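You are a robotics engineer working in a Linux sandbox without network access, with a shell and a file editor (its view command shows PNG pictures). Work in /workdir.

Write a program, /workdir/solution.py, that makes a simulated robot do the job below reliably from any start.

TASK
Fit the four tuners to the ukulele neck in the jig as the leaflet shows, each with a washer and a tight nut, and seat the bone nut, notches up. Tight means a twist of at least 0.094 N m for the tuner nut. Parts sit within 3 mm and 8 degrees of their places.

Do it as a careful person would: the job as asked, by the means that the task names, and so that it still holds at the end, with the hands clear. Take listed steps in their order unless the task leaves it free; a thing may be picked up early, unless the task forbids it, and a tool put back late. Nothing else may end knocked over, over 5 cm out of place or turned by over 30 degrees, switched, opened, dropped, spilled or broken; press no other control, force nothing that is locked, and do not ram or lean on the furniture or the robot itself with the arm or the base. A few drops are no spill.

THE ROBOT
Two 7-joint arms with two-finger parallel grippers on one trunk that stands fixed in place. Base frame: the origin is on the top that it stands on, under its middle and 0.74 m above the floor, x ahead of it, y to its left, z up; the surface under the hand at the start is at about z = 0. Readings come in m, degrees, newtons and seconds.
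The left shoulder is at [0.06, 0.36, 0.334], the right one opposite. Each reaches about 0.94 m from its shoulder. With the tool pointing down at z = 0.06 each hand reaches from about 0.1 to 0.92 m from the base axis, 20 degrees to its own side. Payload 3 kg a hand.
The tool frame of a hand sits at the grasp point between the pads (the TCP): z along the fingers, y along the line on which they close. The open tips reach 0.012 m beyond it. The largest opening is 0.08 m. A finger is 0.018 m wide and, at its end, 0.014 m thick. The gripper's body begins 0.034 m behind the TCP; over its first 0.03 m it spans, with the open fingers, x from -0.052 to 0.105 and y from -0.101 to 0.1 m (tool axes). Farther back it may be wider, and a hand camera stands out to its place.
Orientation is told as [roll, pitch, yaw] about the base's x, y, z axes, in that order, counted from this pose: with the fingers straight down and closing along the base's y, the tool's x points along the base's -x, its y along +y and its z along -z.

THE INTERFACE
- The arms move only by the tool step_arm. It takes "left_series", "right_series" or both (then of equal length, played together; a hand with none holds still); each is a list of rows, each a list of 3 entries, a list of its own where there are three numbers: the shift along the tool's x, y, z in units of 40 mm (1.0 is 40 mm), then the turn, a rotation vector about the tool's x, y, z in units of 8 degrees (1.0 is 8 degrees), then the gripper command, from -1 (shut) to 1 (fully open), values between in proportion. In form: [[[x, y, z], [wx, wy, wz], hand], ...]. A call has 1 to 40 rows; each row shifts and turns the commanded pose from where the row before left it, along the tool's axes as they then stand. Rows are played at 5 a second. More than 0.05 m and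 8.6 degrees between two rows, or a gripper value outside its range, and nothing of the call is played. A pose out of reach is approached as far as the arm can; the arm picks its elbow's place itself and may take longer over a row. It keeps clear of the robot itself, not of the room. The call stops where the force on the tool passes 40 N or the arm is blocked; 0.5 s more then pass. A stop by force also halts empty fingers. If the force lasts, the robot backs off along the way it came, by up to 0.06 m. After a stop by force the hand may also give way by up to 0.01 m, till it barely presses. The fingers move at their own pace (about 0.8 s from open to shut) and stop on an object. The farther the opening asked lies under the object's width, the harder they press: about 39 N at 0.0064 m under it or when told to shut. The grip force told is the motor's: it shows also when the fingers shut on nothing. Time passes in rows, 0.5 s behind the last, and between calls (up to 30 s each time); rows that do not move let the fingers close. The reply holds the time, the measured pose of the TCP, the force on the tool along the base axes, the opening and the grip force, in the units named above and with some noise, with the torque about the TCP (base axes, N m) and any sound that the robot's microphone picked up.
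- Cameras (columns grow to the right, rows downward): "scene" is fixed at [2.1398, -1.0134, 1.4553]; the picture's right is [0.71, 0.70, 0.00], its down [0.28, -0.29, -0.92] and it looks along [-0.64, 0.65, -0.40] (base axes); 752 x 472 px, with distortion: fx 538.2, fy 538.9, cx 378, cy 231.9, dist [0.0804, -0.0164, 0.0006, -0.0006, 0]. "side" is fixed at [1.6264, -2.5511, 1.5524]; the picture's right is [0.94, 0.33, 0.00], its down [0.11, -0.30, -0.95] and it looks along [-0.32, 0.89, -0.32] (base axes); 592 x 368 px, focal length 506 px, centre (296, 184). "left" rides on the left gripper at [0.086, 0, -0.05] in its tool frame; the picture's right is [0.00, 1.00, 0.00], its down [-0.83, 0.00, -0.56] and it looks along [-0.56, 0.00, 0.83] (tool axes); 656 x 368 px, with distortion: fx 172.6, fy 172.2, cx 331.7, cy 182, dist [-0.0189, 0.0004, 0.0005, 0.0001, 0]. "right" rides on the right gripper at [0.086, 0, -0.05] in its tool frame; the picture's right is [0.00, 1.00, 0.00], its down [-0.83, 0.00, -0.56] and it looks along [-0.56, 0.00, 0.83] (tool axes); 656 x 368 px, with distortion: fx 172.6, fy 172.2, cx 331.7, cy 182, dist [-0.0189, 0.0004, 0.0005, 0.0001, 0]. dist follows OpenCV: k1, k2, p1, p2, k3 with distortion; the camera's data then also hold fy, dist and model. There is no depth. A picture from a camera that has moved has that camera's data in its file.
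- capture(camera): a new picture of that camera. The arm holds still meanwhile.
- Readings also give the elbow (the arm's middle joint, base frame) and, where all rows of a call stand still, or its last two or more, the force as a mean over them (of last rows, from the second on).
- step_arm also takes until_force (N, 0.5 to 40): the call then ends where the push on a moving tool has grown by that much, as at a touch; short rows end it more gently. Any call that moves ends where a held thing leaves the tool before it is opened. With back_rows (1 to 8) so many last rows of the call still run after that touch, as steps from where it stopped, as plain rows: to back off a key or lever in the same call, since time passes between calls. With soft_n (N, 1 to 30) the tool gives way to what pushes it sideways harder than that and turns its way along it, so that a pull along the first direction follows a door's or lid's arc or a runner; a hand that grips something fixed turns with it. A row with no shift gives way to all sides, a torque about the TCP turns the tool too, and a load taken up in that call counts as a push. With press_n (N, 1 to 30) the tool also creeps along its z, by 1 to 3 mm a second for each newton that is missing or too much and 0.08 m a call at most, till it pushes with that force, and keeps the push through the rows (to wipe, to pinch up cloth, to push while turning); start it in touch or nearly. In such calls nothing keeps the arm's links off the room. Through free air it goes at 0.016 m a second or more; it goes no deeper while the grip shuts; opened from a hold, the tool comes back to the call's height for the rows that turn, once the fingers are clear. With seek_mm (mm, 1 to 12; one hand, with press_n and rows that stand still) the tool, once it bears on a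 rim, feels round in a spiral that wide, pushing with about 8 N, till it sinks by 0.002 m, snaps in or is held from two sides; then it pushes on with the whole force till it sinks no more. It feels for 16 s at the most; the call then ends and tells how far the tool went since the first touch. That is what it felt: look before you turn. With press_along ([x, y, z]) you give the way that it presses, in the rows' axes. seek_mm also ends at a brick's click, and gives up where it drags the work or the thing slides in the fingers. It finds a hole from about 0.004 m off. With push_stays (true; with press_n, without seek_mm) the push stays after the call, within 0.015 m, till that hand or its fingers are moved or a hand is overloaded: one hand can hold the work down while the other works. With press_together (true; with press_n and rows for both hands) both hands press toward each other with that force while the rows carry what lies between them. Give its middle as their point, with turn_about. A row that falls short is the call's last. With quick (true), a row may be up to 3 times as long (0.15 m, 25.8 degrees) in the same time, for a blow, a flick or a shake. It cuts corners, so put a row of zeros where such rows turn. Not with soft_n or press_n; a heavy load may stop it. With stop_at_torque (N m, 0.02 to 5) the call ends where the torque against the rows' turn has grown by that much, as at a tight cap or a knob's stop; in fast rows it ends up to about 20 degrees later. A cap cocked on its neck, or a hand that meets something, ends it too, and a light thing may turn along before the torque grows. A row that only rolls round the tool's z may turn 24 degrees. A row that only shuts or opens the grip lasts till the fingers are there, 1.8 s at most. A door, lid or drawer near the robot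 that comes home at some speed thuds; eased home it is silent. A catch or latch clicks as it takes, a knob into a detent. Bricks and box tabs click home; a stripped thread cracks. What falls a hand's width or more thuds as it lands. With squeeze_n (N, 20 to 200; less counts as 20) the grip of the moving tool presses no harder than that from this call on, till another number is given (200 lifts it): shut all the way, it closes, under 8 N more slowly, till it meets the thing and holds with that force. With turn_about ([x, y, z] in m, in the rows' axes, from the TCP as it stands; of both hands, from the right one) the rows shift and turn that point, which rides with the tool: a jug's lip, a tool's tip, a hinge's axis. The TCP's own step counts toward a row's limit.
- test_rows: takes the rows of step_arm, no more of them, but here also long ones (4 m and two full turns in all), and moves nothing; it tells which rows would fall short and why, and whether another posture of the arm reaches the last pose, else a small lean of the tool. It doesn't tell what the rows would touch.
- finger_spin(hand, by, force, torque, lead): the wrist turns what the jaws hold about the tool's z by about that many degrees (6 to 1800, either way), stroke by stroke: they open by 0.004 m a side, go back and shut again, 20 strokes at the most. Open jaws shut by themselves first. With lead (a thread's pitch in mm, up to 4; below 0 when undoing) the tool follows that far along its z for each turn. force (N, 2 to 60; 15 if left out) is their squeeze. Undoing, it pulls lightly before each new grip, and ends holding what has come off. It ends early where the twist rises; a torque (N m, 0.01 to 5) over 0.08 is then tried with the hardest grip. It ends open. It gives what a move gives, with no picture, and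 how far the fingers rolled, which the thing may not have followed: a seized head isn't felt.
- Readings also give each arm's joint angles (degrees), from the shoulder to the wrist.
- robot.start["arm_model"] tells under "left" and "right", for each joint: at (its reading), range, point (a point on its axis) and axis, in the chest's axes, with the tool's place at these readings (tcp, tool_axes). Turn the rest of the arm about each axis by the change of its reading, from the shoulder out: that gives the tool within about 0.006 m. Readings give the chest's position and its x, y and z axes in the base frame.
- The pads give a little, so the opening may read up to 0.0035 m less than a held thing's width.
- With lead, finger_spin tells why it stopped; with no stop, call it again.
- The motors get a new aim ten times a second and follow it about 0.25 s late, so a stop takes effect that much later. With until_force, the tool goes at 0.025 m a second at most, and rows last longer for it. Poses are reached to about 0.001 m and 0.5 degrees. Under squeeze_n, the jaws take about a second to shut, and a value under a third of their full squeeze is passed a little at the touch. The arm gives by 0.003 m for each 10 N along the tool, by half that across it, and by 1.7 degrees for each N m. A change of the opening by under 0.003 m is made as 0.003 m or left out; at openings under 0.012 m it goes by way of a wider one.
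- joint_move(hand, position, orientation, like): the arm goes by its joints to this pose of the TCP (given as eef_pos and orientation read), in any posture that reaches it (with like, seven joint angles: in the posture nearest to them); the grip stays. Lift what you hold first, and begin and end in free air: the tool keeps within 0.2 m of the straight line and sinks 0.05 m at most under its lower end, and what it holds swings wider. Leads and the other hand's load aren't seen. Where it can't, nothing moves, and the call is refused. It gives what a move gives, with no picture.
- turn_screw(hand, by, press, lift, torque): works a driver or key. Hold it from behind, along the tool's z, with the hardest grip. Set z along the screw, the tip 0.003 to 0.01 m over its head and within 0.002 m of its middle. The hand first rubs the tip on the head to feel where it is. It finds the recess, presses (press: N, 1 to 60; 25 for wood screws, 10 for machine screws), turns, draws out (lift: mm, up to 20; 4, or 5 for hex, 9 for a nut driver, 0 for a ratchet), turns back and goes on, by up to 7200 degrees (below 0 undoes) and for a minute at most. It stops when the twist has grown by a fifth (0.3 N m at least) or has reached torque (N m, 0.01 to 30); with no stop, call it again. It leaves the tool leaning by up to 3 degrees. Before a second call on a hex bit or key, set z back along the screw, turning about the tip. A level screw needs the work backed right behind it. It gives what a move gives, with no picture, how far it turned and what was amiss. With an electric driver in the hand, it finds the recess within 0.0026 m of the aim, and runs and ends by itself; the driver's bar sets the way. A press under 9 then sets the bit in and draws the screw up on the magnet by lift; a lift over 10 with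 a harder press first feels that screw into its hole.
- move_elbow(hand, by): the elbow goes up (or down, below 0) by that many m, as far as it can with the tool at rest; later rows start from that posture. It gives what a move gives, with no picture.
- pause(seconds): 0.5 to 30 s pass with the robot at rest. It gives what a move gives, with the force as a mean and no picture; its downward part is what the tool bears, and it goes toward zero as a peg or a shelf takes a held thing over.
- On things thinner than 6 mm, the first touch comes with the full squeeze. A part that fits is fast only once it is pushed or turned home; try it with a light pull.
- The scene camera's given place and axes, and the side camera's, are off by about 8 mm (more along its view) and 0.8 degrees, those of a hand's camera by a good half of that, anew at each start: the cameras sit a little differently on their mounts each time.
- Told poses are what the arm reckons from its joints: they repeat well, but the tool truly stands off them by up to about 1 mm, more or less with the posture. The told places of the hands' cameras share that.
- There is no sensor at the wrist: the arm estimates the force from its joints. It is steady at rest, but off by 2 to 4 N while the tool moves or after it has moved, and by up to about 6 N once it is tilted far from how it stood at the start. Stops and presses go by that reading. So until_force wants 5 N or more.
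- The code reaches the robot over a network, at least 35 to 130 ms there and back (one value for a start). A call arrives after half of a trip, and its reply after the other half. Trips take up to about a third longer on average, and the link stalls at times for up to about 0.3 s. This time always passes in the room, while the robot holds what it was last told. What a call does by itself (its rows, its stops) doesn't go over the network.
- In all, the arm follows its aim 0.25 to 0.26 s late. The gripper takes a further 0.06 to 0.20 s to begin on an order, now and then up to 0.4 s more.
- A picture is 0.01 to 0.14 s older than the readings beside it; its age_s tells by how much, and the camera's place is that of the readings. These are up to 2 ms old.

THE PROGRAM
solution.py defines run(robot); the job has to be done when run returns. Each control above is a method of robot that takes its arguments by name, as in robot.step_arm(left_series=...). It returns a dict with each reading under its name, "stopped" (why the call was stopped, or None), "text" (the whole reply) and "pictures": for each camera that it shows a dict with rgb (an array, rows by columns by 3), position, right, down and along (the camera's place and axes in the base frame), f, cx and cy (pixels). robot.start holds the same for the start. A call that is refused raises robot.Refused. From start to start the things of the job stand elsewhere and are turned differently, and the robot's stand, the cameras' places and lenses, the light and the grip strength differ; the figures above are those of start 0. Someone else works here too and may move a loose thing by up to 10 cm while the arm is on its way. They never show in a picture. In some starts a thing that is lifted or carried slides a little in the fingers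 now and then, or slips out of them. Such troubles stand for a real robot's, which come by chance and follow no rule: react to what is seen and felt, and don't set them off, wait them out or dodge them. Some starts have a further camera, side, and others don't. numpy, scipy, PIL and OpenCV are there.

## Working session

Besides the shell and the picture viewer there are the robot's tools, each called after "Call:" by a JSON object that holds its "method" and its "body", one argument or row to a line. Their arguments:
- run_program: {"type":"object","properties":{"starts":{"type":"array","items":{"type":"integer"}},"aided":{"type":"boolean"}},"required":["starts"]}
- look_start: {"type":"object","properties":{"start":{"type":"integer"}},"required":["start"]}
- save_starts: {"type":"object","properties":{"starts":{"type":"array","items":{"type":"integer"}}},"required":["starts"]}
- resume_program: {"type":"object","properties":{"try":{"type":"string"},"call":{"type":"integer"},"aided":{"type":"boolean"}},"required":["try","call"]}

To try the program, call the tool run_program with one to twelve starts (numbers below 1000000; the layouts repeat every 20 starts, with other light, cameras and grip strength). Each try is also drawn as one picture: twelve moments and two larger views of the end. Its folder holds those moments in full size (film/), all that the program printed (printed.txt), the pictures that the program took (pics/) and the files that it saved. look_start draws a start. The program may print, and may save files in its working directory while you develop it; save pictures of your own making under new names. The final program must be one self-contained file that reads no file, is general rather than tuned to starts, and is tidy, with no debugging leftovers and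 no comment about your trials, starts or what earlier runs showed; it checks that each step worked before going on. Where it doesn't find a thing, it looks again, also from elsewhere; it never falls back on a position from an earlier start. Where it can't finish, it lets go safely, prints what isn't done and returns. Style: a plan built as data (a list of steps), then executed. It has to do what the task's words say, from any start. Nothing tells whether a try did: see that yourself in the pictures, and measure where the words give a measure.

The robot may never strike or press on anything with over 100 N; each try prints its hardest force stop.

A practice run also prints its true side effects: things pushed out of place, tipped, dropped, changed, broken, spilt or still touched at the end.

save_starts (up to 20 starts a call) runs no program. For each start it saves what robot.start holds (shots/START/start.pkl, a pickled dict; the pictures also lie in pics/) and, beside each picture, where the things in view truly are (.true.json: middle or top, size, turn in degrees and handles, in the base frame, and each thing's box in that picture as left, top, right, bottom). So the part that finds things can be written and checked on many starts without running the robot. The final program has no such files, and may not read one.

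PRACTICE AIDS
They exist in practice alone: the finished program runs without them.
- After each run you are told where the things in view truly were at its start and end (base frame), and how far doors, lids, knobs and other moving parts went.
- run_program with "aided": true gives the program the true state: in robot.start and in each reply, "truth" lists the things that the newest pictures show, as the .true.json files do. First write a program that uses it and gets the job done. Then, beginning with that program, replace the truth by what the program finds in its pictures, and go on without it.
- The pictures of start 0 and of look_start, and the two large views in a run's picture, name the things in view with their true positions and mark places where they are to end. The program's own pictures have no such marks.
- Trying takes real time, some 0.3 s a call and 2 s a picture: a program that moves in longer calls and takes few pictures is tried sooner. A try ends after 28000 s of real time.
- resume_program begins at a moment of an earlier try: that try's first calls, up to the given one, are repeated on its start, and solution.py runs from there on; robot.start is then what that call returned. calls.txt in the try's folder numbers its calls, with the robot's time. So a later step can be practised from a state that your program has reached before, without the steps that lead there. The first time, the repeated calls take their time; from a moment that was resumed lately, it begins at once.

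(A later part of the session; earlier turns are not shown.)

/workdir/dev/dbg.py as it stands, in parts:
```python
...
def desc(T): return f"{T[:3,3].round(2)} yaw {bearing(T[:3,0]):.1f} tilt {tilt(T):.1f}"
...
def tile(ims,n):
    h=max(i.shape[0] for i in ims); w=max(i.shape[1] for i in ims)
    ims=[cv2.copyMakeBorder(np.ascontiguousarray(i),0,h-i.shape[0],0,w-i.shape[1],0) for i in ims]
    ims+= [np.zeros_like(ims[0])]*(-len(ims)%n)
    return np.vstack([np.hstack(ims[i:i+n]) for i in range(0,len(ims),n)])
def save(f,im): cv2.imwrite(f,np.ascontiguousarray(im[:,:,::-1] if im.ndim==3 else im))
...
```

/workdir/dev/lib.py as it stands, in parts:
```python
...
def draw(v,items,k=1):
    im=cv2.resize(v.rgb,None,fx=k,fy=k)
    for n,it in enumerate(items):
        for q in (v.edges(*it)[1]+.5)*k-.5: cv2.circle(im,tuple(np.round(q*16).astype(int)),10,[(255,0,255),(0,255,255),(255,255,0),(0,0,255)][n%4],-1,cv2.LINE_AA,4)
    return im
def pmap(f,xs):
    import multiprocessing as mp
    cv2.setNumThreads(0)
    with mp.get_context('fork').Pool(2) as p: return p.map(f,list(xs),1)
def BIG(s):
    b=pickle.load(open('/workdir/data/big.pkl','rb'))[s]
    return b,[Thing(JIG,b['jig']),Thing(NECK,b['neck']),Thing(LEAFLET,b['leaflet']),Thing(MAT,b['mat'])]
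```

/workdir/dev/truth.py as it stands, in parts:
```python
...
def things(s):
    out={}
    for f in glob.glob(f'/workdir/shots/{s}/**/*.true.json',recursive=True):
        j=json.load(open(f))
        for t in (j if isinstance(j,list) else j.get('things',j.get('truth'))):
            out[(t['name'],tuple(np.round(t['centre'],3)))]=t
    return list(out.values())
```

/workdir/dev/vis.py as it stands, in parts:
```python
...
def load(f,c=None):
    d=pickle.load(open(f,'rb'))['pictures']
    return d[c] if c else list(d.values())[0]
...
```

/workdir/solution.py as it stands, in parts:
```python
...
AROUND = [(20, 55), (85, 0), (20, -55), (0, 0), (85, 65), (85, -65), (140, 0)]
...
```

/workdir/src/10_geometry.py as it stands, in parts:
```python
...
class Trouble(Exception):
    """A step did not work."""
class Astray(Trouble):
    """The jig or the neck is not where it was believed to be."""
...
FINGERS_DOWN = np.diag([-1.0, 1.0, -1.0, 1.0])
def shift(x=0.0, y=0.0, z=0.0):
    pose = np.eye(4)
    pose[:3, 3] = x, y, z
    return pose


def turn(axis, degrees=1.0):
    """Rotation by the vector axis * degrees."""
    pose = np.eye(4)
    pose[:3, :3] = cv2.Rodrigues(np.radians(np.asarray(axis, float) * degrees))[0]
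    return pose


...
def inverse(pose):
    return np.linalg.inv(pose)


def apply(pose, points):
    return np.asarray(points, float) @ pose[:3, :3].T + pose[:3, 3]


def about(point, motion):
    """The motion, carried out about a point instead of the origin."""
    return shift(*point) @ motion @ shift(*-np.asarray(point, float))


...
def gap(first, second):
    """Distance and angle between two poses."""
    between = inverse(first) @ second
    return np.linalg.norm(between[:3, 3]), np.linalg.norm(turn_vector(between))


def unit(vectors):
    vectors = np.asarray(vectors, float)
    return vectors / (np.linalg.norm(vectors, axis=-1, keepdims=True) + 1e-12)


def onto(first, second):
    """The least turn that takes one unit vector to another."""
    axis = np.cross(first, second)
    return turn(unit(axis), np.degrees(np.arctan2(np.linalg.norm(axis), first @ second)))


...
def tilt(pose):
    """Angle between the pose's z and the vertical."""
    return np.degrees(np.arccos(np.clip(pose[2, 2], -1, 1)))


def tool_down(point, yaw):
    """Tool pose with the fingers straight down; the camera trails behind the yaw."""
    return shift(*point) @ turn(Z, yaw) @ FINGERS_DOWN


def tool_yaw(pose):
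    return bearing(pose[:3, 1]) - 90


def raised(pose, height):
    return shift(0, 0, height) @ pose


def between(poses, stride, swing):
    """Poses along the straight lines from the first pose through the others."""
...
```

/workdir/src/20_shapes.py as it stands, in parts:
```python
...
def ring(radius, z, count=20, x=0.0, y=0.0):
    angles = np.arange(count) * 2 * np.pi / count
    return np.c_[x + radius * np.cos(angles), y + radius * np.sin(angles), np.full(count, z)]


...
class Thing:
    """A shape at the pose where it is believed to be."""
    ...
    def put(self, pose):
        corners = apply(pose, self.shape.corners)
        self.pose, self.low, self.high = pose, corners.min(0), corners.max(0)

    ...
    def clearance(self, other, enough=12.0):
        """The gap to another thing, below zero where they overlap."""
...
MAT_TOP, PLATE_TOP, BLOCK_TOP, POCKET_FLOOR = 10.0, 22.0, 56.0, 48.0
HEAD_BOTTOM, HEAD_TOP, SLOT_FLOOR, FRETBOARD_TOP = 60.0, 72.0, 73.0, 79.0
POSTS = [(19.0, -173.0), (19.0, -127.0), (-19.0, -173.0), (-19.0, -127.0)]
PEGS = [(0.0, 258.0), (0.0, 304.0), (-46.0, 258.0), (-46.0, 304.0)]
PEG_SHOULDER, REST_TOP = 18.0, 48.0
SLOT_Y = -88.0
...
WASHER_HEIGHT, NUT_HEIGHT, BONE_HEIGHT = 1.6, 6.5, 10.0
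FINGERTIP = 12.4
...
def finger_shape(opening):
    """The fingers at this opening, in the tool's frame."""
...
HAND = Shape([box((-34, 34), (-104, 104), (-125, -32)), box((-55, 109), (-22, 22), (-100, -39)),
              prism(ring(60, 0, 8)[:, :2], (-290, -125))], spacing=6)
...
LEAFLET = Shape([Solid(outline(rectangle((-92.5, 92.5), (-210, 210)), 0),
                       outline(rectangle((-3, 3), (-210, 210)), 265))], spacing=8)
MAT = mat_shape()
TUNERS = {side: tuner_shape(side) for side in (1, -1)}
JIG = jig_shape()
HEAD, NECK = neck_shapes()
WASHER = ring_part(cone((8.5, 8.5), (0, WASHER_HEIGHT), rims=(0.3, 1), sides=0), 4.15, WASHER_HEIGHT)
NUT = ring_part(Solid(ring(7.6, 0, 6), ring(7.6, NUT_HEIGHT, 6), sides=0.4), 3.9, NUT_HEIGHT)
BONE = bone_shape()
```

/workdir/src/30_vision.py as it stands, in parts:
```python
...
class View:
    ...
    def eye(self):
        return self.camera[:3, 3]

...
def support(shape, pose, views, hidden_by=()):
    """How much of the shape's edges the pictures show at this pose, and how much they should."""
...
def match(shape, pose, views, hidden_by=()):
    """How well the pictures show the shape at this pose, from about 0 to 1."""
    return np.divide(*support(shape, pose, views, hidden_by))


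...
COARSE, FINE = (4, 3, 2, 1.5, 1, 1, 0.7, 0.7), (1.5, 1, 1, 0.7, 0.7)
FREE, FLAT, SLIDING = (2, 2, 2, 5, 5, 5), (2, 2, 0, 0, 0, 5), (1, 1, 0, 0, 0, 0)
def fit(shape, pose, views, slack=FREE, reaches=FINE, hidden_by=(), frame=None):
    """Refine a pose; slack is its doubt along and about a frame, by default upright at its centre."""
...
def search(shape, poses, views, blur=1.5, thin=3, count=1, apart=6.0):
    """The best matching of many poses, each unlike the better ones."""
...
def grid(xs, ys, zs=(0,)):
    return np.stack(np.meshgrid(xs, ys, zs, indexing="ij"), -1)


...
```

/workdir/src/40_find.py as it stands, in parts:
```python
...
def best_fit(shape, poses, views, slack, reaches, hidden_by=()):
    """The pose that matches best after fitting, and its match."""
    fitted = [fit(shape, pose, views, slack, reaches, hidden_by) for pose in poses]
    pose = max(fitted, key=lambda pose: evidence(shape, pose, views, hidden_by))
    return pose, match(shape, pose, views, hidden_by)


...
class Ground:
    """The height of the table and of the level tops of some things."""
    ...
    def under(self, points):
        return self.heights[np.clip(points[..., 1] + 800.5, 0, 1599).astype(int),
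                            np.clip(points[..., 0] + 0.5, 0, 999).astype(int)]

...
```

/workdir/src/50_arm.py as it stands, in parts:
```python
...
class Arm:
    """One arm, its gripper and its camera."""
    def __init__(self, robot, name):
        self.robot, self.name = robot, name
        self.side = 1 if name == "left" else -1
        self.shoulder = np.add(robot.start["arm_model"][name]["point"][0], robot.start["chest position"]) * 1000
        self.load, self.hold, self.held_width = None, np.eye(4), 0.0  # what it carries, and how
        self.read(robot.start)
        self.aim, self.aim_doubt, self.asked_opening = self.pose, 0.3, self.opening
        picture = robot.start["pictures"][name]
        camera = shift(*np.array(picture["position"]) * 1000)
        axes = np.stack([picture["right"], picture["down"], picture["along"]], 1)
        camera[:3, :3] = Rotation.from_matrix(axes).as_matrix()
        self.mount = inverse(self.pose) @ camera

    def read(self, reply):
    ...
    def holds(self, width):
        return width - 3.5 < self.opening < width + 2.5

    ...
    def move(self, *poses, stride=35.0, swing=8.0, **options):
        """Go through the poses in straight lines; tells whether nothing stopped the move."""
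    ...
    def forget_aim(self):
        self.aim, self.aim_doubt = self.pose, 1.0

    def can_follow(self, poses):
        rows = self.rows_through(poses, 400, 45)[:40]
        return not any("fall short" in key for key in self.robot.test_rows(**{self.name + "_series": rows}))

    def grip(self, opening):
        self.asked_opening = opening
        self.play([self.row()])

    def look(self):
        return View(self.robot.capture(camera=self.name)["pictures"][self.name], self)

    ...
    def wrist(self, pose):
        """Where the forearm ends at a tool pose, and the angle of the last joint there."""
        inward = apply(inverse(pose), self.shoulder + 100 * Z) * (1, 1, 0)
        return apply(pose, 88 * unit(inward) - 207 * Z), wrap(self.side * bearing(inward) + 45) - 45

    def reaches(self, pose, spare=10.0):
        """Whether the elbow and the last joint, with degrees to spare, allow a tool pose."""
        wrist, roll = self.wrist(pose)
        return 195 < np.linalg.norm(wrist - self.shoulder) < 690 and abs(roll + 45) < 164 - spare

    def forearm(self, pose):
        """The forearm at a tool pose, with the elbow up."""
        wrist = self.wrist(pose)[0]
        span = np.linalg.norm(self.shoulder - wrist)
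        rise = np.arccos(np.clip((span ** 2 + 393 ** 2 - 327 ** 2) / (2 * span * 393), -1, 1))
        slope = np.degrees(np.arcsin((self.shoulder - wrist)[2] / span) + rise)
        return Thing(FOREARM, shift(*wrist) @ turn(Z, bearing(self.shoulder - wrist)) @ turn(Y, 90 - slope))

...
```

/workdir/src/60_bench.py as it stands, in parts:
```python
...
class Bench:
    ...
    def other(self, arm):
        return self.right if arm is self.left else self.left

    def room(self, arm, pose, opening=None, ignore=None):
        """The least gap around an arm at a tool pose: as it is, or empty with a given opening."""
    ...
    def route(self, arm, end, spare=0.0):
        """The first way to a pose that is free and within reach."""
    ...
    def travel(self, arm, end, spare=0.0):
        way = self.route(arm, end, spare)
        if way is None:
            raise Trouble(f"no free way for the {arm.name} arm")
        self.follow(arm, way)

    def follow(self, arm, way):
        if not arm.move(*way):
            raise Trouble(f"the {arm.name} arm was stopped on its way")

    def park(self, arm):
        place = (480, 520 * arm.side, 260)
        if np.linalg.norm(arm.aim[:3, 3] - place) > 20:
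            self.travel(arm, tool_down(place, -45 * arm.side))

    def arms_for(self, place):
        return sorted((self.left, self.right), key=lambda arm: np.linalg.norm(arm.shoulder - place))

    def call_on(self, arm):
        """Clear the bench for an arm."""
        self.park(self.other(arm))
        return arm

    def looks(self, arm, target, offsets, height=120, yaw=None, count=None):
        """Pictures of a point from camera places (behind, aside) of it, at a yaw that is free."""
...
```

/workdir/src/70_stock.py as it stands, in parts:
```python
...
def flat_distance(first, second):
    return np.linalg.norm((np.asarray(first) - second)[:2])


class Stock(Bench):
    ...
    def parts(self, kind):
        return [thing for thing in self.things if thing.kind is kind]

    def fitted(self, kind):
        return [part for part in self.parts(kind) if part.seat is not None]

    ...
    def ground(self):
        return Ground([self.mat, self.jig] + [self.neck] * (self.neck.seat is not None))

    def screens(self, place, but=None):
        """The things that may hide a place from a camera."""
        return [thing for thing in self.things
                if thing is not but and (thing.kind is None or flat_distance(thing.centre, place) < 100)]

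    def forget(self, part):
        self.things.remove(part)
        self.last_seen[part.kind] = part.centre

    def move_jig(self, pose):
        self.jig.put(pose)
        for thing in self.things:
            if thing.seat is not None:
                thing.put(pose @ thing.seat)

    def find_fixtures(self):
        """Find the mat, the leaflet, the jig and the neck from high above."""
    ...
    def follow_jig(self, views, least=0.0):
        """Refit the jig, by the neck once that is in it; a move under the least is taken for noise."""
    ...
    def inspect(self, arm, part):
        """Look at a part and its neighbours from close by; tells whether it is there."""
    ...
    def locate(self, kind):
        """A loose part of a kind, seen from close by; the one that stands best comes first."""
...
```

```bash
cd /workdir && cat > src/80_handling.py <<'E'
# ---------------------------------------------------------------- grasps and seats

@dataclass(frozen=True, eq=False)
class Grasp:
    pose: np.ndarray  # of the tool in the part's frame
    width: float
    cost: float
    lowest: float  # how far above its seat the part is brought; None if the grasp only serves to move it


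def grasps(point, width, headings, leans, pads, lowest=None, cost=0.0):
    """Grasps that lean about the closing line and have a point of the part at (x, z) on the pads."""
    return [Grasp(tool_down(point, heading) @ turn(Y, lean) @ shift(-x, 0, -z), width,
                  cost + 0.5 * abs(lean) + 2 * abs(x), lowest)
            for heading in headings for lean in leans for x, z in pads]


def neck_grasps():
    places = [((0, y, 70), 38.9 + 0.039 * y, abs(y - 20) / 2) for y in (20, 0, 45, -25, 70)]
    return [grasp for point, width, cost in places for heading, lowest in ((-90, -1.5), (90, None))
            for grasp in grasps(point, width, [heading], steps(20, 10), [(0, 6)], lowest, cost)]


@dataclass(frozen=True, eq=False)
class Recipe:
    """How a part is held and where it goes."""
    seats: list  # in the jig's frame
    grasps: list
    hover: float  # height over the seat at which it is clear of everything
    entered: float  # if it stops higher than this over the seat, it stands on a rim
    force: float  # that ends the way down


ALL_ROUND = range(0, 360, 15)
TUNER_GRASPS = (grasps((0, 0, 26), 7.7, ALL_ROUND, steps(30, 10), [(0, 2)], -4)
                + grasps((0, 0, 26), 7.7, ALL_ROUND, steps(90, 10), [(0, 2), (-4, 8), (4, 8)]))
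WASHER_GRASPS = ([grasp for lean in (0, -8, 8, -15, 15, -20, 20)
                  for grasp in grasps((0, 0, 0.8), 17, ALL_ROUND, [lean], [(0, 9)], 3 + 0.15 * abs(lean))]
                 + grasps((0, 0, 0.8), 17, ALL_ROUND, [0], [(0, 11.3)], 3, cost=40))
NUT_PADS = [(0, 10), (-6.5, 10), (6.5, 10)]
NUT_GRASPS = (grasps((0, 0, 3.25), 13.1, range(0, 360, 60), [0], NUT_PADS[:1], 3)
              + grasps((0, 0, 3.25), 13.1, range(0, 360, 60), steps(90, 10), NUT_PADS)
              + grasps((0, 0, 3.25), 15.0, range(30, 360, 60), steps(90, 10), NUT_PADS, cost=10))
BONE_GRASPS = (grasps((0, 0, 7.5), 5, (-90, 90), [0], [(0, 10.2), (-4, 10.2), (4, 10.2)], 1)
               + grasps((0, 0, 6), 5, (-90, 90), steps(60, 10), [(0, 9), (-12, 9), (12, 9)])
               + grasps((0, 0, 5), 36, (0, 180), steps(180, 10), [(0, 9), (-7.5, 10.9), (7.5, 10.9)]))


def over_posts(height, yaws, side=0):
    return [shift(x, y, height) @ turn(Z, yaw) for x, y in POSTS if x * side >= 0 for yaw in yaws]


RECIPES = {
    TUNERS[1]: Recipe(over_posts(POCKET_FLOOR, [0], 1), TUNER_GRASPS, 14, 3.5, 12),
    TUNERS[-1]: Recipe(over_posts(POCKET_FLOOR, [180], -1), TUNER_GRASPS, 14, 3.5, 12),
    NECK: Recipe([np.eye(4)], neck_grasps(), 38, 2, 12),
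    WASHER: Recipe(over_posts(HEAD_TOP, range(0, 360, 30)), WASHER_GRASPS, 24, 7, 8),
    NUT: Recipe(over_posts(HEAD_TOP + WASHER_HEIGHT, range(0, 360, 30)), NUT_GRASPS, 23, 10, 6),
    BONE: Recipe([shift(0, SLOT_Y, SLOT_FLOOR) @ turn(Z, yaw) for yaw in (-90, 90)], BONE_GRASPS, 12, 2.2, 8)}
MARGINS = [(14, 3.0), (9, 1.5), (5, 0.5)]  # how much wider than the part the jaws come down, and the room they keep
RELEASE = 9  # how much wider than the part the jaws open to let go


def drawn_back(pose, length):
    """A tool pose drawn back along the jaws' faces, as nearly upward as they allow."""
    return shift(*length * unit(Z - pose[2, 1] * pose[:3, 1])) @ pose


def hand_tilt(pose):
    return 180 - tilt(pose)


def attitudes(shape, hold, width):
    """Tool poses that set a held part on a floor at the origin, by how upright they leave it."""
    hand = np.vstack([finger_shape(round(width + RELEASE)).corners, HAND.corners + 3 * Z])
    options = []
    for lean in steps(45, 5):
        tool = FINGERS_DOWN @ turn(Y, lean)
        bottom = apply(tool @ hold, shape.corners)[:, 2].min()
        fall = max(0, bottom - apply(tool, hand)[:, 2].min() + 1)
        if fall < 5:
            options.append((tilt(tool @ hold) + 0.3 * abs(lean) + 3 * fall, raised(tool, fall + 0.5 - bottom)))
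    return sorted(options, key=lambda option: option[0])


# ---------------------------------------------------------------- taking and putting down

class Handler(Stock):
    """Plans and makes the moves with a part in the hand."""

    def jaws_fit(self, arm, pose, openings, margin, ignore=None):
        """Whether the hand can come down to a pose with the first opening and close to the second."""
        return (all(arm.reaches(drawn_back(pose, back), 3) for back in (0, 40))
                and all(self.room(arm, pose, opening, ignore) > -0.4 for opening in openings)
                and all(self.room(arm, drawn_back(pose, back), openings[0], ignore) > min(margin, 0.8 * back)
                        for back in (margin + 0.6, 10, 20, 30, 40)))

    def takings(self, part, rated):
        """Arm, grasp and opening for each way to take a part, roomy and cheap ones first."""
        rated = sorted(((cost + hand_tilt(part.pose @ grasp.pose) / 2, grasp) for cost, grasp in rated
                        if hand_tilt(part.pose @ grasp.pose) < 50), key=lambda option: option[0])
        options = itertools.product(enumerate(self.arms_for(part.centre)), enumerate(MARGINS), rated)
        for (_, arm), (_, (wider, margin)), (_, grasp) in sorted(
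                options, key=lambda option: 100 * option[0][0] + 25 * option[1][0] + option[2][0]):
            openings = grasp.width + wider, grasp.width + 2
            if self.jaws_fit(arm, part.pose @ grasp.pose, openings, margin):
                yield arm, grasp, openings[0]

    def seat_for(self, arm, part, grasp):
        """The free seat that the arm reaches best with this grasp, if any."""
        taken = [other.seat[:3, 3] for other in self.fitted(part.kind)] if part.kind else []
        options = [(seat, raised(self.jig.pose @ seat @ grasp.pose, max(0, grasp.lowest)))
                   for seat in RECIPES[part.shape].seats
                   if all(flat_distance(seat[:3, 3], place) > 5 for place in taken)]
        for seat, pose in sorted(options, key=lambda option: abs(arm.wrist(option[1])[1] + 45)):
            if arm.reaches(pose) and self.jaws_fit(arm, pose, [grasp.width + RELEASE], 0.5, part):
                return seat
        return None

    def resting_places(self, arm, part, hold, width):
        """Tool poses that leave a part on a clear spot, as upright as may be."""
        if part is self.neck:
            rest = self.mat.pose @ shift(165, 0, REST_TOP - HEAD_BOTTOM + 1)
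            poses = [rest @ about(HEAD.centre, turn(Z, yaw)) @ inverse(hold) for yaw in sorted(steps(12, 3), key=abs)]
        else:
            heights = Ground([thing for thing in self.things if thing is not part])
            disc = np.vstack([ring(radius, 0, 40) for radius in range(4, 56, 6)])
            places = apply(self.mat.pose, grid(np.arange(-50, 215, 12), steps(460, 12)).reshape(-1, 3))
            places = [place + heights.under(place) * Z for place in places
                      if np.ptp(heights.under(place + disc)) == 0 and heights.under(place) < MAT_TOP + 1]
            places.sort(key=lambda place: flat_distance(place, part.centre) + flat_distance(place, arm.shoulder + 430 * X))
            poses = [shift(*place) @ turn(Z, yaw + self.swing) @ shift(*-apply(tool @ hold, part.shape.centre)[:2]) @ tool
                     for _, tool in attitudes(part.shape, hold, width)[:3] for place in places[:30:5]
                     for yaw in sorted(steps(180, 30), key=lambda yaw: abs(yaw + 45 * arm.side))]
        for pose in poses:
            if (arm.reaches(pose) and self.jaws_fit(arm, pose, [width + RELEASE], 0.5, part)
                    and all(Thing(part.shape, raised(pose @ hold, 3)).clearance(thing) > 0
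                            for thing in self.things if thing is not part)):
                yield pose

    def take_to_fit(self, part):
        """Take a part so that it can be fitted; gives the arm, the grasp and the seat, or None."""
        rated = [(grasp.cost, grasp) for grasp in RECIPES[part.shape].grasps if grasp.lowest is not None]
        for arm, grasp, opening in self.takings(part, rated):
            seat = None if part is self.neck and arm is self.right else self.seat_for(arm, part, grasp)
            if seat is not None and self.take(arm, part, grasp, opening):
                return arm, grasp, seat
        return None

    def rearrange(self, part):
        """Move a part that cannot be fitted from where it lies to a clear spot."""
        rated = []
        for grasp in RECIPES[part.shape].grasps:
            if hand_tilt(part.pose @ grasp.pose) < 50:
                ways = [(0, None)] if part is self.neck else attitudes(part.shape, inverse(grasp.pose), grasp.width)
                rated += [(cost + grasp.cost / 2, grasp) for cost, _ in ways[:1]]
        for arm, grasp, opening in itertools.islice(self.takings(part, rated), 60):
            can_rest = next(self.resting_places(arm, part, inverse(grasp.pose), grasp.width), None) is not None
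            if can_rest and self.take(arm, part, grasp, opening):
                return self.set_aside(arm)
        raise Trouble("there is no room to take hold of the part")

    def take(self, arm, part, grasp, opening):
        """Grip and lift a part; tells whether the arm has a way there."""
        pose = part.pose @ grasp.pose
        self.call_on(arm).asked_opening = opening
        way = self.route(arm, drawn_back(pose, 40))
        if way is None or not arm.can_follow(way + [pose]):
            return False
        self.follow(arm, way)
        self.check_still_there(part, arm.look())
        arm.move(drawn_back(pose, 20), stride=10)
        arm.move(pose, stride=4, until_force=8)
        miss = (inverse(arm.pose) @ pose)[:3, 3]
        if np.linalg.norm(miss) > 2:
            raise Trouble("the jaws met something on their way down")
        arm.grip(0)
        if not arm.holds(grasp.width):
            arm.grip(opening)
            raise Trouble("the jaws did not close on the part")
        arm.load, arm.hold, arm.held_width = part, shift(miss[0], 0, miss[2]) @ inverse(grasp.pose), grasp.width
        if not arm.move(raised(arm.aim, 60 if part is self.neck else 25), stride=8) or not arm.holds(grasp.width):
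            raise Trouble("the part did not come up with the jaws")
        return True

    def check_still_there(self, part, view):
        hiding = self.screens(part.centre, part)
        pose = fit(part.shape, part.pose, [view], FLAT, COARSE[2:], hiding)
        found, expected = support(part.shape, pose, [view], hiding)
        moved = found < 0.2 * (expected - 15) or np.linalg.norm(apply(pose, part.shape.centre) - part.centre) > 3
        if moved and not part.snags:
            raise (Astray if part is self.neck else Trouble)("the part has moved")

    def let_go(self, arm):
        arm.load = None
        arm.grip(arm.held_width + RELEASE)
        arm.move(drawn_back(arm.aim, 30), stride=8)

    def set_aside(self, arm):
        for pose in itertools.islice(self.resting_places(arm, arm.load, arm.hold, arm.held_width), 12):
            way = self.route(arm, raised(pose, 20))
            if way and arm.can_follow(way + [pose]):
                self.follow(arm, way)
                arm.move(pose, stride=3, until_force=7)
                return self.let_go(arm)
        raise Trouble("there is no clear spot to put the part down")

    def check_hold(self, arm, view):
        """Correct the hold where the picture shows that the part has slid in the jaws."""
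        part, hiding = arm.load, self.screens(arm.load.centre, arm.load)
        slides = [arm.pose @ shift(x, 0, z) @ about(8 * Z, turn(Y, swing)) @ arm.hold
                  for x in steps(2, 1) for z in steps(6, 1) for swing in steps(24, 4)]
        slack = (0.5, 0, 2, 0, 4, 4 if part.kind is TUNER_KIND else 0)
        poses = [fit(part.shape, pose, [view], slack, FINE, hiding, arm.pose)
                 for pose in [part.pose] + search(part.shape, np.array(slides), [view], 1.0, 1, 2, 2)]
        before, best = match(part.shape, part.pose, [view], hiding), max(
            poses, key=lambda pose: match(part.shape, pose, [view], hiding))
        distance, angle = gap(part.pose, best)
        if match(part.shape, best, [view], hiding) > before + 0.12 and (distance > 0.8 or angle > 3):
            arm.hold = inverse(arm.pose) @ best
            part.put(best)

    def over(self, arm, seat, height):
        """The tool pose that has its load this high over a seat."""
        return raised(self.jig.pose @ seat @ inverse(arm.hold), height)

    def insert(self, arm, seat, lowest):
        """Lower the load into its seat, trying small offsets while it lands on a rim."""
        recipe = RECIPES[arm.load.shape]
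        self.travel(arm, self.over(arm, seat, recipe.hover))
        view = arm.look()
        self.follow_jig([view], least=0.8)
        self.check_hold(arm, view)
        height = recipe.hover
        for offset in np.vstack([ring(0, 0, 1), ring(0.8, 0, 5), ring(1.6, 0, 8)]):
            aside = shift(*offset)
            arm.move(raised(arm.aim, height - self.height_over(arm, seat)), aside @ self.over(arm, seat, height))
            arm.move(aside @ self.over(arm, seat, lowest), stride=2, until_force=recipe.force)
            if not arm.holds(arm.held_width):
                raise Trouble("the part has left the jaws")
            if self.height_over(arm, seat) < recipe.entered:
                return
            height = self.height_over(arm, seat) + 2.5
        raise Trouble("the part does not go into its place")

    def height_over(self, arm, seat):
        return arm.pose[2, 3] - self.over(arm, seat, 0)[2, 3]


E
cat > src/90_job.py <<'E'
# ---------------------------------------------------------------- the job

NUT_TORQUE = 0.16  # N m, well over what counts as tight
THREAD_PITCH = 1.0


class Job(Handler):
    """The steps of the leaflet."""

    def seat_of(self, part):
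        """The seat in which a part is seen to sit, if any."""
        local = inverse(self.jig.pose) @ part.pose
        seat = min(RECIPES[part.shape].seats, key=lambda seat: sum(gap(seat, local)))
        distance, angle = gap(seat, local)
        return seat if distance < 2.2 and (tilt(local) if part.shape in (WASHER, NUT) else angle) < 7 else None

    def fit_part(self, kind, count):
        """Fit one more small part, so that this many of its kind are in place."""
        for _ in range(4):
            if len(self.fitted(kind)) >= count:
                return
            part = self.locate(kind)
            part.seat = None if kind is NUT_KIND else self.seat_of(part)
            try:
                if part.seat is None:
                    self.bring_home(part)
            finally:
                part.snags += part.seat is None
        if len(self.fitted(kind)) < count:
            raise Trouble(f"the {kind.name} could not be set up for fitting")

    def bring_home(self, part):
        taken = self.take_to_fit(part)
        if taken is None:
            return self.rearrange(part)
        arm, grasp, seat = taken
        self.insert(arm, seat, grasp.lowest)
        if part.kind is NUT_KIND:
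            self.tighten(arm)
        self.let_go(arm)
        part.put(self.jig.pose @ seat)
        if part.kind is BONE_KIND:
            self.press_home(arm, part)
        part.seat = self.seat_of(part) if self.inspect(arm, part) else None
        if part.seat is None:
            raise Trouble(f"the {part.kind.name} is not seen in its place")
        self.move_jig(self.jig.pose)

    def tighten(self, arm):
        """Run a nut down its thread till the twist has twice risen to the torque."""
        arm.load, stops = None, 0
        for _ in range(8):
            arm.read(self.robot.finger_spin(hand=arm.name, by=720, force=15, torque=NUT_TORQUE, lead=THREAD_PITCH))
            arm.forget_aim()
            arm.asked_opening = arm.opening
            stops += "twist" in (arm.reply["stopped"] or "")
            if stops == 2:
                return
        raise Trouble("the nut does not get tight")

    def press_home(self, arm, part):
        """Push the bone nut down with the shut fingertips."""
        top = tool_down(apply(part.pose, (0, 0, BONE_HEIGHT + FINGERTIP)), tool_yaw(arm.aim))
        arm.grip(0)
        arm.move(raised(top, 10), stride=8)
        arm.move(raised(top, -5), stride=1, until_force=14)
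        arm.move(raised(top, 25), stride=8)

    def fit_neck(self):
        """Lower the neck over the posts with the left hand while the right one watches."""
        self.follow_jig(self.looks(self.call_on(self.right), apply(self.jig.pose, HEAD_MIDDLE), AROUND, 105, 90, 3))
        if self.seat_of(self.neck) is None:
            taken = self.take_to_fit(self.neck)
            if taken is None:
                self.rearrange(self.neck)
                self.find_fixtures()
                taken = self.take_to_fit(self.neck)
            if taken is None:
                raise Trouble("the neck cannot be taken so that it fits")
            arm, grasp, seat = taken
            hover = RECIPES[NECK].hover
            self.travel(arm, self.over(arm, seat, hover + 4))
            self.watch_neck(self.looks(self.right, apply(self.neck.pose, HEAD_MIDDLE), [(60, 0)], 95, 90))
            for height in (hover, hover - 3, 25, 14, 5):
                arm.move(self.over(arm, seat, height), stride=2, until_force=RECIPES[NECK].force)
                self.watch_neck([self.right.look()])
            arm.move(self.over(arm, seat, grasp.lowest), stride=2, until_force=RECIPES[NECK].force)
            self.let_go(arm)
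        views = self.looks(self.call_on(self.left), apply(self.jig.pose, HEAD_MIDDLE), AROUND, 105, count=3)
        pose, score = best_fit(NECK, [self.neck.pose], views, (2, 2, 3, 1, 1, 1), COARSE, self.fitted(TUNER_KIND))
        self.neck.put(pose)
        if score < 0.35 or self.seat_of(self.neck) is None:
            raise Astray("the neck is not seen to lie in the jig")
        self.neck.seat = np.eye(4)
        self.follow_jig(views)

    def watch_neck(self, views):
        """Measure how the neck lies in the left hand."""
        frame = self.neck.pose @ shift(*HEAD_MIDDLE)
        pose = fit(NECK, self.neck.pose, views, (3, 3, 3, 1, 1, 0.5), COARSE, frame=frame)
        if match(NECK, pose, views) < 0.35:
            raise Trouble("the neck's head is not seen where it should be")
        self.left.hold = inverse(self.left.pose) @ pose
        self.neck.put(pose)

    def clear_hands(self):
        self.park(self.left)
        self.park(self.right)

    def recover(self):
        """After a trouble: back away from the work, and put down what is still held."""
        for arm in (self.left, self.right):
            arm.forget_aim()
            if arm.load and not arm.holds(arm.held_width):
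                lost, arm.load = arm.load, None
                if lost.kind:
                    self.forget(lost)
            if arm.pose[2, 3] < 130:
                arm.move(drawn_back(arm.aim, 45), stride=8, until_force=15)
        for arm in (self.left, self.right):
            if arm.load:
                self.set_aside(self.call_on(arm))


@dataclass(frozen=True)
class Step:
    name: str
    action: object
    arguments: tuple = ()


def fittings(kind, name):
    return [Step(f"{name} {count}", Job.fit_part, (kind, count)) for count in range(1, kind.count + 1)]


PLAN = [
    Step("find the jig and the neck", Job.find_fixtures),
    Step("calibrate the left camera", Job.calibrate, ("left",)),
    Step("find the small parts", Job.survey, (SURVEY_CENTRES[1], KINDS[1:])),
    Step("calibrate the right camera", Job.calibrate, ("right",)),
    Step("find the tuners", Job.survey, (SURVEY_CENTRES[0], KINDS[:1])),
    *fittings(TUNER_KIND, "put in tuner"),
    Step("lower the neck over the posts", Job.fit_neck),
    *fittings(WASHER_KIND, "put on washer"),
    *fittings(NUT_KIND, "screw on and tighten nut"),
    Step("seat the bone nut", Job.fit_part, (BONE_KIND, 1)),
    Step("move the hands clear", Job.clear_hands)]
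SWINGS = (0, 45, -45, 90, -90, 20)  # one for each try of a step


def carry_out(job, step):
    """Try a step till it works; tells whether it did."""
    trouble = None
    for job.swing in SWINGS:
        try:
            if trouble:
                job.recover()
            if isinstance(trouble, Astray):
                job.find_fixtures()
            step.action(job, *step.arguments)
            return True
        except (Trouble, job.robot.Refused) as error:
            print(f"{step.name}: {error}")
            trouble, job.mirages = error, []
    return False


def run(robot):
    job = Job(robot)
    for number, step in enumerate(PLAN):
        if not carry_out(job, step):
            print("Not done:", "; ".join(step.name for step in PLAN[number:-1]))
            carry_out(job, Step("let go", Job.recover))
            carry_out(job, PLAN[-1])
            return
    print("The tuners, washers, nuts and the bone nut are fitted.")
E
cat > dev/fake.py <<'E'
exec(open('/workdir/dev/lib.py').read())
START=pickle.load(open('/workdir/shots/0/start.pkl','rb'))
PARTS=pickle.load(open('/workdir/data/parts.pkl','rb'))
KN={k.name:k for k in KINDS}
class FakeRobot:
    start=START
    class Refused(Exception): pass
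    def test_rows(self,**k): return {}
def fake_move(self,*poses,**k):
    self.aim=self.pose=poses[-1]; self.opening=self.held_width if self.load else self.asked_opening
    if self.load: self.load.put(self.pose@self.hold)
    return True
def fake_job(s):
    Arm.move=fake_move; Arm.look=lambda self:None; Arm.grip=lambda self,o:setattr(self,'asked_opening',o); Arm.holds=lambda self,w:True
    Job.check_still_there=Job.check_hold=Job.follow_jig=lambda *a,**k:None
    j=Job(FakeRobot()); b,T=BIG(s); j.things=[T[3],T[2],T[0],T[1]]; j.mat,j.leaflet,j.jig,j.neck=j.things
    for k,side,pose,*r in PARTS[s]:
        if k=='washer': continue
        kind=KN[k]; sh=kind.shapes[side<0]
        if kind is NUT_KIND and tilt(pose)>90: pose=pose@about(NUT.centre,turn(Y,180))
        j.things.append(Thing(sh,pose,kind,.5))
    for x,y in PEGS: j.things.append(Thing(WASHER,j.mat.pose@shift(x,y,18),WASHER_KIND,.8))
    return j
E
cat > /tmp/a.py <<'E'
exec(open('/workdir/dev/fake.py').read())
import sys
def one(s):
    j=fake_job(s); txt=f'{s}:'; t00=time.time()
    j.clear_hands()
    take0=Job.take
    def take(self,arm,part,grasp,opening):
        p=part.pose@grasp.pose; r=take0(self,arm,part,grasp,opening); self.last=f'{arm.name[0]}{hand_tilt(p):.0f}'+('' if opening-grasp.width>13.9 else f'/w{opening-grasp.width:.0f}')+('' if r else '!'); self.fails+=not r; return r
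    j.take=take.__get__(j)
    for part in j.parts(TUNER_KIND)+[j.neck]+j.parts(WASHER_KIND)+j.parts(NUT_KIND)+j.parts(BONE_KIND):
        txt+=' '+(part.kind.name[0].upper() if part.kind else 'K'); j.fails=0; t0=time.time()
        try:
            for k in range(3):
                t=j.take_to_fit(part)
                if t: break
                t1=tilt(part.pose); j.rearrange(part); txt+=f'[{j.last} t{t1:.0f}>{tilt(part.pose):.0f}]'
                if part.kind and tilt(part.pose)<30: c=part.centre; p=about(c,onto(part.pose[:3,2],Z))@part.pose; part.put(raised(p,j.ground().under(c)-p[2,3]))
            else: txt+='NONE'; continue
            arm,grasp,seat=t; txt+=j.last if j.last[1:]!='0' else ''
            j.travel(arm,j.over(arm,seat,RECIPES[part.shape].hover)); arm.move(j.over(arm,seat,max(0,grasp.lowest))); j.let_go(arm); part.seat=seat; j.move_jig(j.jig.pose)
        except Trouble as e:
            txt+=f'<{e}>'; j.left.load=j.right.load=None
        if j.fails: txt+=f'(f{j.fails})'
        if time.time()-t0>8: txt+=f'({time.time()-t0:.0f}s)'
    print(txt,round(time.time()-t00),flush=True)
pmap(one,eval(sys.argv[1]))
E
export OMP_NUM_THREADS=1; timeout 550 python3 /tmp/a.py 'range(20)'
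```

```text
1: T Tr10 T Tr1(f1) Kl10 Wl15 W Wl15 W N N N N B 3
0: T Tr15 Tr10 T K Wl15 Wl15 Wl8 W N[l0 t0>0] N N N B 3
2: Tr13 Tr10 T T[r50 t89>10] Kl1 Wl15 W Wl15 W N Nl3 N N[l10 t0>0] B 3
3: T Tr6 T T Kl1 Wl15 W Wl8 W N N N B[l0 t0>0] 2
4: Tr20 T T Tr17 K Wl15 W Wl0/w5 W N N Nl0/w9 N[l20 t0>0] Bl28 4
5: Tr18 T[r11 t30>0] T T Kl6 Wl15 W Wl8 W N N N Nl0/w5(f1) B 4
6: T T T T K Wl15 W Wl15 Wl8 N N N N B 2
7: T Tr2 Tr26 T Kl6 Wl15 W Wl15 W N N[l0 t0>0] N[l30/w5 t0>0] N B 4
8: T<there is no room to take hold of the part> T T T Kl1 Wl15 W Wl8 W N N N N B[l26 t17>0] 3
9: T T[r20 t90>25] T T K Wl15 W Wl8 W N[l0 t0>0] N N N B 3
11: T T Tr10 T Kl1 Wl15 W Wl15 Wl8 N[l0 t0>0] N N B 2
12: T Tr14 Tr23 T Kl5 Wl15 W Wl15 Wl8 N<there is no room to take hold of the part> Nl0/w5 N N B[l30 t0>0] 4
10: Tr23 T T T Kl1 Wl15 W W[r8 t0>8] W N[l0 t0>0] N N[l40 t0>0] B 10
13: T T Tr16 T Kl1 Wl15 W Wl8 W N[l10 t0>0] N N N[l0 t0>0] Bl38/w5 3
14: T[r44/w5 t104>30] T T T Kl1 Wl15 W Wl15 W N[l0/w9 t0>0] N N[l10 t0>0] N[l20 t0>0] B 4
16: T T T T[r20 t90>25] K[r10 t5>0][r0 t0>0][r0 t0>0]NONE W W W W N[l10 t0>0] N N N B[l16/w9 t16>0][l0 t0>0][l0 t0>0]NONE 5
15: T T T T Kl1 Wl15 W Wl0/w5(f18) W N N N Nl0/w5 B 10
18: T T T Tr10<no free way for the right arm> K<no free way for the right arm> W<no free way for the right arm> W<no free way for the right arm> W<no free way for the right arm> W<no free way for the right arm> N<no free way for the right arm> N<no free way for the right arm> N<no free way for the right arm> N<no free way for the right arm> B<no free way for the right arm> 2
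17: T T[r20 t90>25] T Kl10 Wl15 W Wl15 W N N[l0 t0>0] N[l0 t0>0] N B[l0 t90>45][l45 t45>0] 4
19: T T T T Kl1 Wl15 W Wl15 W N N N N B 2
```

```bash
cd /workdir && cat >> dev/fake.py <<'E'
def nm(j,t): return t.kind.name if t.kind else {MAT:'mat',JIG:'jig',NECK:'neck',LEAFLET:'leaf'}[t.shape]
def worst(j,arm,pose,opening):
    mv=dict(fing=Thing(finger_shape(round(opening)),pose),hand=Thing(HAND,pose),fore=arm.forearm(pose))
    return min([(round(float(m.low[2]),1),k,'table') for k,m in mv.items()]+[(round(float(m.clearance(t)),1),k,nm(j,t)) for k,m in mv.items() for t in j.things])
def why(j,part,arm,fits=False,n=6):
    out=[]
    for g in RECIPES[part.shape].grasps:
        p=part.pose@g.pose
        if hand_tilt(p)<50 and (g.lowest is not None or not fits):
            w=min(worst(j,arm,p,g.width+5),worst(j,arm,p,g.width+2),worst(j,arm,drawn_back(p,10),g.width+5))
            out.append((w,arm.reaches(p,3),f'tilt {hand_tilt(p):.0f} yaw {tool_yaw(p):.0f} w{g.width} wr {np.linalg.norm(arm.wrist(p)[0]-arm.shoulder):.0f} j7 {arm.wrist(p)[1]:.0f}'))
    for r in (True,False):
        for o in sorted([o for o in out if o[1]==r],reverse=True)[:n]: print('  ',o)
E
cat > /tmp/b.py <<'E'
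exec(open('/workdir/dev/fake.py').read())
def near(j,kind,xy): return min(j.parts(kind),key=lambda p:flat_distance(apply(inverse(j.mat.pose),p.centre),(*xy,0)))
j=fake_job(8); j.clear_hands(); p=near(j,TUNER_KIND,(-114,-264)); print(8,p.centre,p.pose[:3,2],p.pose[:3,0]); why(j,p,j.right)
j=fake_job(12); j.clear_hands(); p=near(j,NUT_KIND,(51,368)); print(12,p.centre); why(j,p,j.left,n=3)
j=fake_job(10); j.clear_hands(); j.neck.put(j.jig.pose)
for xy in PEGS: p=near(j,WASHER_KIND,xy); print(10,xy); why(j,p,j.left,n=1)
j=fake_job(16); j.clear_hands(); j.rearrange(j.neck); print(desc(j.neck.pose)); why(j,j.neck,j.left,True,2); print([j.seat_for(j.left,j.neck,g) is not None for g in RECIPES[NECK].grasps[:5]])
j=fake_job(18); j.clear_hands(); p=near(j,TUNER_KIND,(-65,-404)); a,g,s=j.take_to_fit(p); print(desc(a.pose),a.wrist(a.pose),j.room(a,a.pose)); e=j.over(a,s,14); print(desc(e),a.wrist(e),j.room(a,e))
E
python3 /tmp/b.py
```

```text
8 [ 243.13 -322.5    11.8 ] [-0.97 -0.25 -0.  ] [ 0.25 -0.97 -0.  ]
   ((-35.7, 'hand', 'table'), np.True_, 'tilt 45 yaw 15 w7.7 wr 207 j7 -58')
   ((-35.7, 'hand', 'table'), np.True_, 'tilt 45 yaw 15 w7.7 wr 202 j7 -59')
   ((-39.9, 'hand', 'table'), np.True_, 'tilt 45 yaw 15 w7.7 wr 205 j7 -59')
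   ((-71.5, 'fore', 'leaf'), np.True_, 'tilt 45 yaw 15 w7.7 wr 210 j7 58')
   ((-71.5, 'fore', 'leaf'), np.True_, 'tilt 45 yaw -165 w7.7 wr 210 j7 -122')
   ((-71.8, 'fore', 'leaf'), np.True_, 'tilt 45 yaw 15 w7.7 wr 205 j7 60')
   ((-18.9, 'hand', 'leaf'), np.False_, 'tilt 30 yaw 15 w7.7 wr 166 j7 -50')
   ((-18.9, 'hand', 'leaf'), np.False_, 'tilt 30 yaw -165 w7.7 wr 166 j7 130')
   ((-19.3, 'hand', 'leaf'), np.False_, 'tilt 30 yaw 15 w7.7 wr 172 j7 -48')
   ((-19.3, 'hand', 'leaf'), np.False_, 'tilt 30 yaw -165 w7.7 wr 172 j7 132')
   ((-19.8, 'hand', 'leaf'), np.False_, 'tilt 31 yaw 15 w7.7 wr 151 j7 -62')
   ((-19.8, 'hand', 'leaf'), np.False_, 'tilt 31 yaw -165 w7.7 wr 151 j7 118')
12 [427.1  427.73   3.25]
   ((0.2, 'fing', 'mat'), np.True_, 'tilt 0 yaw -77 w15.0 wr 307 j7 -88')
   ((0.2, 'fing', 'mat'), np.True_, 'tilt 0 yaw -257 w15.0 wr 307 j7 92')
   ((-0.7, 'fing', 'mat'), np.True_, 'tilt 10 yaw -77 w15.0 wr 310 j7 -77')
   ((-4.0, 'fing', 'mat'), np.False_, 'tilt 10 yaw -197 w15.0 wr 285 j7 -214')
   ((-4.3, 'fing', 'mat'), np.False_, 'tilt 20 yaw -227 w13.1 wr 354 j7 -222')
   ((-4.5, 'fing', 'mat'), np.False_, 'tilt 0 yaw -197 w15.0 wr 313 j7 -207')
10 (0.0, 258.0)
   ((1.0, 'fing', 'washer'), np.True_, 'tilt 20 yaw 90 w17 wr 263 j7 88')
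   ((-5.2, 'hand', 'neck'), np.False_, 'tilt 8 yaw -240 w17 wr 259 j7 -223')
10 (0.0, 304.0)
   ((1.1, 'fing', 'washer'), np.True_, 'tilt 8 yaw 45 w17 wr 274 j7 54')
   ((1.1, 'fing', 'washer'), np.False_, 'tilt 8 yaw -225 w17 wr 243 j7 -214')
10 (-46.0, 258.0)
   ((-2.5, 'hand', 'neck'), np.True_, 'tilt 8 yaw -30 w17 wr 263 j7 -2')
   ((-11.8, 'fore', 'leaf'), np.False_, 'tilt 0 yaw 90 w17 wr 237 j7 118')
10 (-46.0, 304.0)
   ((1.1, 'fing', 'washer'), np.True_, 'tilt 20 yaw 45 w17 wr 257 j7 45')
   ((0.5, 'fore', 'leaf'), np.False_, 'tilt 20 yaw -180 w17 wr 193 j7 -139')
[591.41   6.06 -11.  ] yaw -0.2 tilt 0.0
   ((1.0, 'fing', 'neck'), np.True_, 'tilt 0 yaw -90 w41.629999999999995 wr 519 j7 -62')
   ((1.0, 'fing', 'neck'), np.True_, 'tilt 0 yaw -90 w40.655 wr 531 j7 -60')
[False, False, False, False, False]
[ 311.   -443.93   52.97] yaw 93.6 tilt 170.0 (array([ 237.24, -436.29,  265.32]), np.float64(56.214462833980065)) 25.00000000000004
[ 356.3  -213.24   89.97] yaw 90.0 tilt 170.0 (array([ 271.7 , -273.02,  289.63]), np.float64(105.95235759722732)) 5.999999999999976
```

```bash
cd /workdir && cat >> dev/fake.py <<'E'
def whyroute(j,arm,end):
    start=arm.aim; tight=[(p[:3,3],j.room(arm,p)-1) for p in (start,end)]; print('   from',start[:3,3],round(tool_yaw(start)),'to',end[:3,3],round(tool_yaw(end)),round(hand_tilt(end)),[round(t[1],1) for t in tight])
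    for way in list(j.ways(arm,start,end))[::3]:
        for p in between([start]+way,12,7):
            need=min([9.]+[r+.2*np.linalg.norm(p[:3,3]-q) for q,r in tight])
            if not(arm.reaches(p,0) or np.linalg.norm(p[:3,3]-start[:3,3])<40) or j.room(arm,p)<need:
                print('    ',p[:3,3].round(),round(tool_yaw(p)),'wr',round(np.linalg.norm(arm.wrist(p)[0]-arm.shoulder)),round(arm.wrist(p)[1]),worst(j,arm,p,arm.asked_opening),round(j.room(arm,p),1),round(need,1)); break
E
cat > /tmp/b.py <<'E'
exec(open('/workdir/dev/fake.py').read())
def near(j,kind,xy): return min(j.parts(kind),key=lambda p:flat_distance(apply(inverse(j.mat.pose),p.centre),(*xy,0)))
j=fake_job(18); j.clear_hands(); p=near(j,TUNER_KIND,(-65,-404)); a,g,s=j.take_to_fit(p); e=j.over(a,s,14); whyroute(j,a,e)
j=fake_job(15); j.clear_hands(); j.neck.put(j.jig.pose); p=near(j,WASHER_KIND,(-46,258))
for a,g,o in itertools.islice(j.takings(p,[(g.cost,g) for g in WASHER_GRASPS]),2): a.asked_opening=o; whyroute(j,a,drawn_back(p.pose@g.pose,40))
d=D(8,'close_right'); i=[i for i in range(0,len(d['views']),3) if d['which'][i]['tilt']>60][0]; b,T=BIG(8)
save('v/a.png',tile([draw(v,[(LEAFLET,b['leaflet'])])[::-1,::-1] for v in d['views'][i:i+2]]+[cv2.imread('shots/8/pics/000_scene.png')[104:472,0:656,::-1]],2))
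E
python3 /tmp/b.py
```

```text
   from [ 311.   -443.93   52.97] -86 to [ 356.3  -213.24   89.97] -90 10 [np.float64(24.0), np.float64(5.0)]
     [ 322. -386.   62.] -87 wr 194 69 (12.0, 'fing', 'mat') 12.0 9.0
     [ 311. -444.   94.] -86 wr 195 57 (13.2, 'fing', 'tuner') 32.0 9.0
     [ 407. -259.   83.] -89 wr 271 96 (12.0, 'fore', 'leaf') 7.4 9.0
     [ 410. -248.   90.] -89 wr 274 98 (12.0, 'fore', 'leaf') 6.0 9.0
     [ 311. -444.   98.] -86 wr 194 57 (16.9, 'fing', 'tuner') 32.0 9.0
     [ 427. -213.   90.] -90 wr 299 103 (12.0, 'fore', 'leaf') 7.8 9.0
     [ 311. -444.   94.] -86 wr 195 57 (13.2, 'fing', 'tuner') 32.0 9.0
   from [480. 520. 260.] -45 to [377.16 218.7   67.49] -15 15 [np.float64(147.6), np.float64(6.3)]
     [377. 219. 125.] -15 wr 212 12 (8.4, 'fore', 'leaf') 8.4 9.0
     [438. 228.  74.] -16 wr 276 4 (12.0, 'fing', 'mat') 2.7 9.0
     [439. 229.  96.] -16 wr 271 4 (12.0, 'fore', 'leaf') 5.0 9.0
     [395. 219.  97.] -15 wr 234 11 (11.1, 'fore', 'leaf') 7.7 9.0
     [377. 219. 115.] -15 wr 213 12 (7.2, 'fore', 'leaf') 7.2 9.0
     [472. 219.  84.] -15 wr 306 5 (12.0, 'fing', 'neck') 1.2 9.0
     [377. 219. 125.] -15 wr 212 12 (8.4, 'fore', 'leaf') 8.4 9.0
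     [408. 219. 101.] -15 wr 244 10 (12.0, 'fing', 'neck') 9.0 9.0
   from [480. 520. 260.] -45 to [377.16 218.7   67.49] -195 15 [np.float64(147.6), np.float64(6.3)]
     [377. 219. 125.] -195 wr 212 -168 (8.4, 'fore', 'leaf') 8.4 9.0
     [440. 236.  78.] -186 wr 275 -165 (12.0, 'fore', 'leaf') 8.8 9.0
     [438. 227.  95.] -191 wr 271 -169 (12.0, 'fore', 'leaf') 3.5 9.0
     [395. 219.  97.] -195 wr 234 -169 (11.1, 'fore', 'leaf') 7.7 9.0
     [377. 219. 115.] -195 wr 213 -168 (7.2, 'fore', 'leaf') 7.2 9.0
     [472. 219.  84.] -195 wr 306 -175 (12.0, 'fing', 'neck') 1.2 9.0
     [377. 219. 125.] -195 wr 212 -168 (8.4, 'fore', 'leaf') 8.4 9.0
     [408. 219. 101.] -195 wr 244 -170 (12.0, 'fing', 'neck') 9.0 9.0
```

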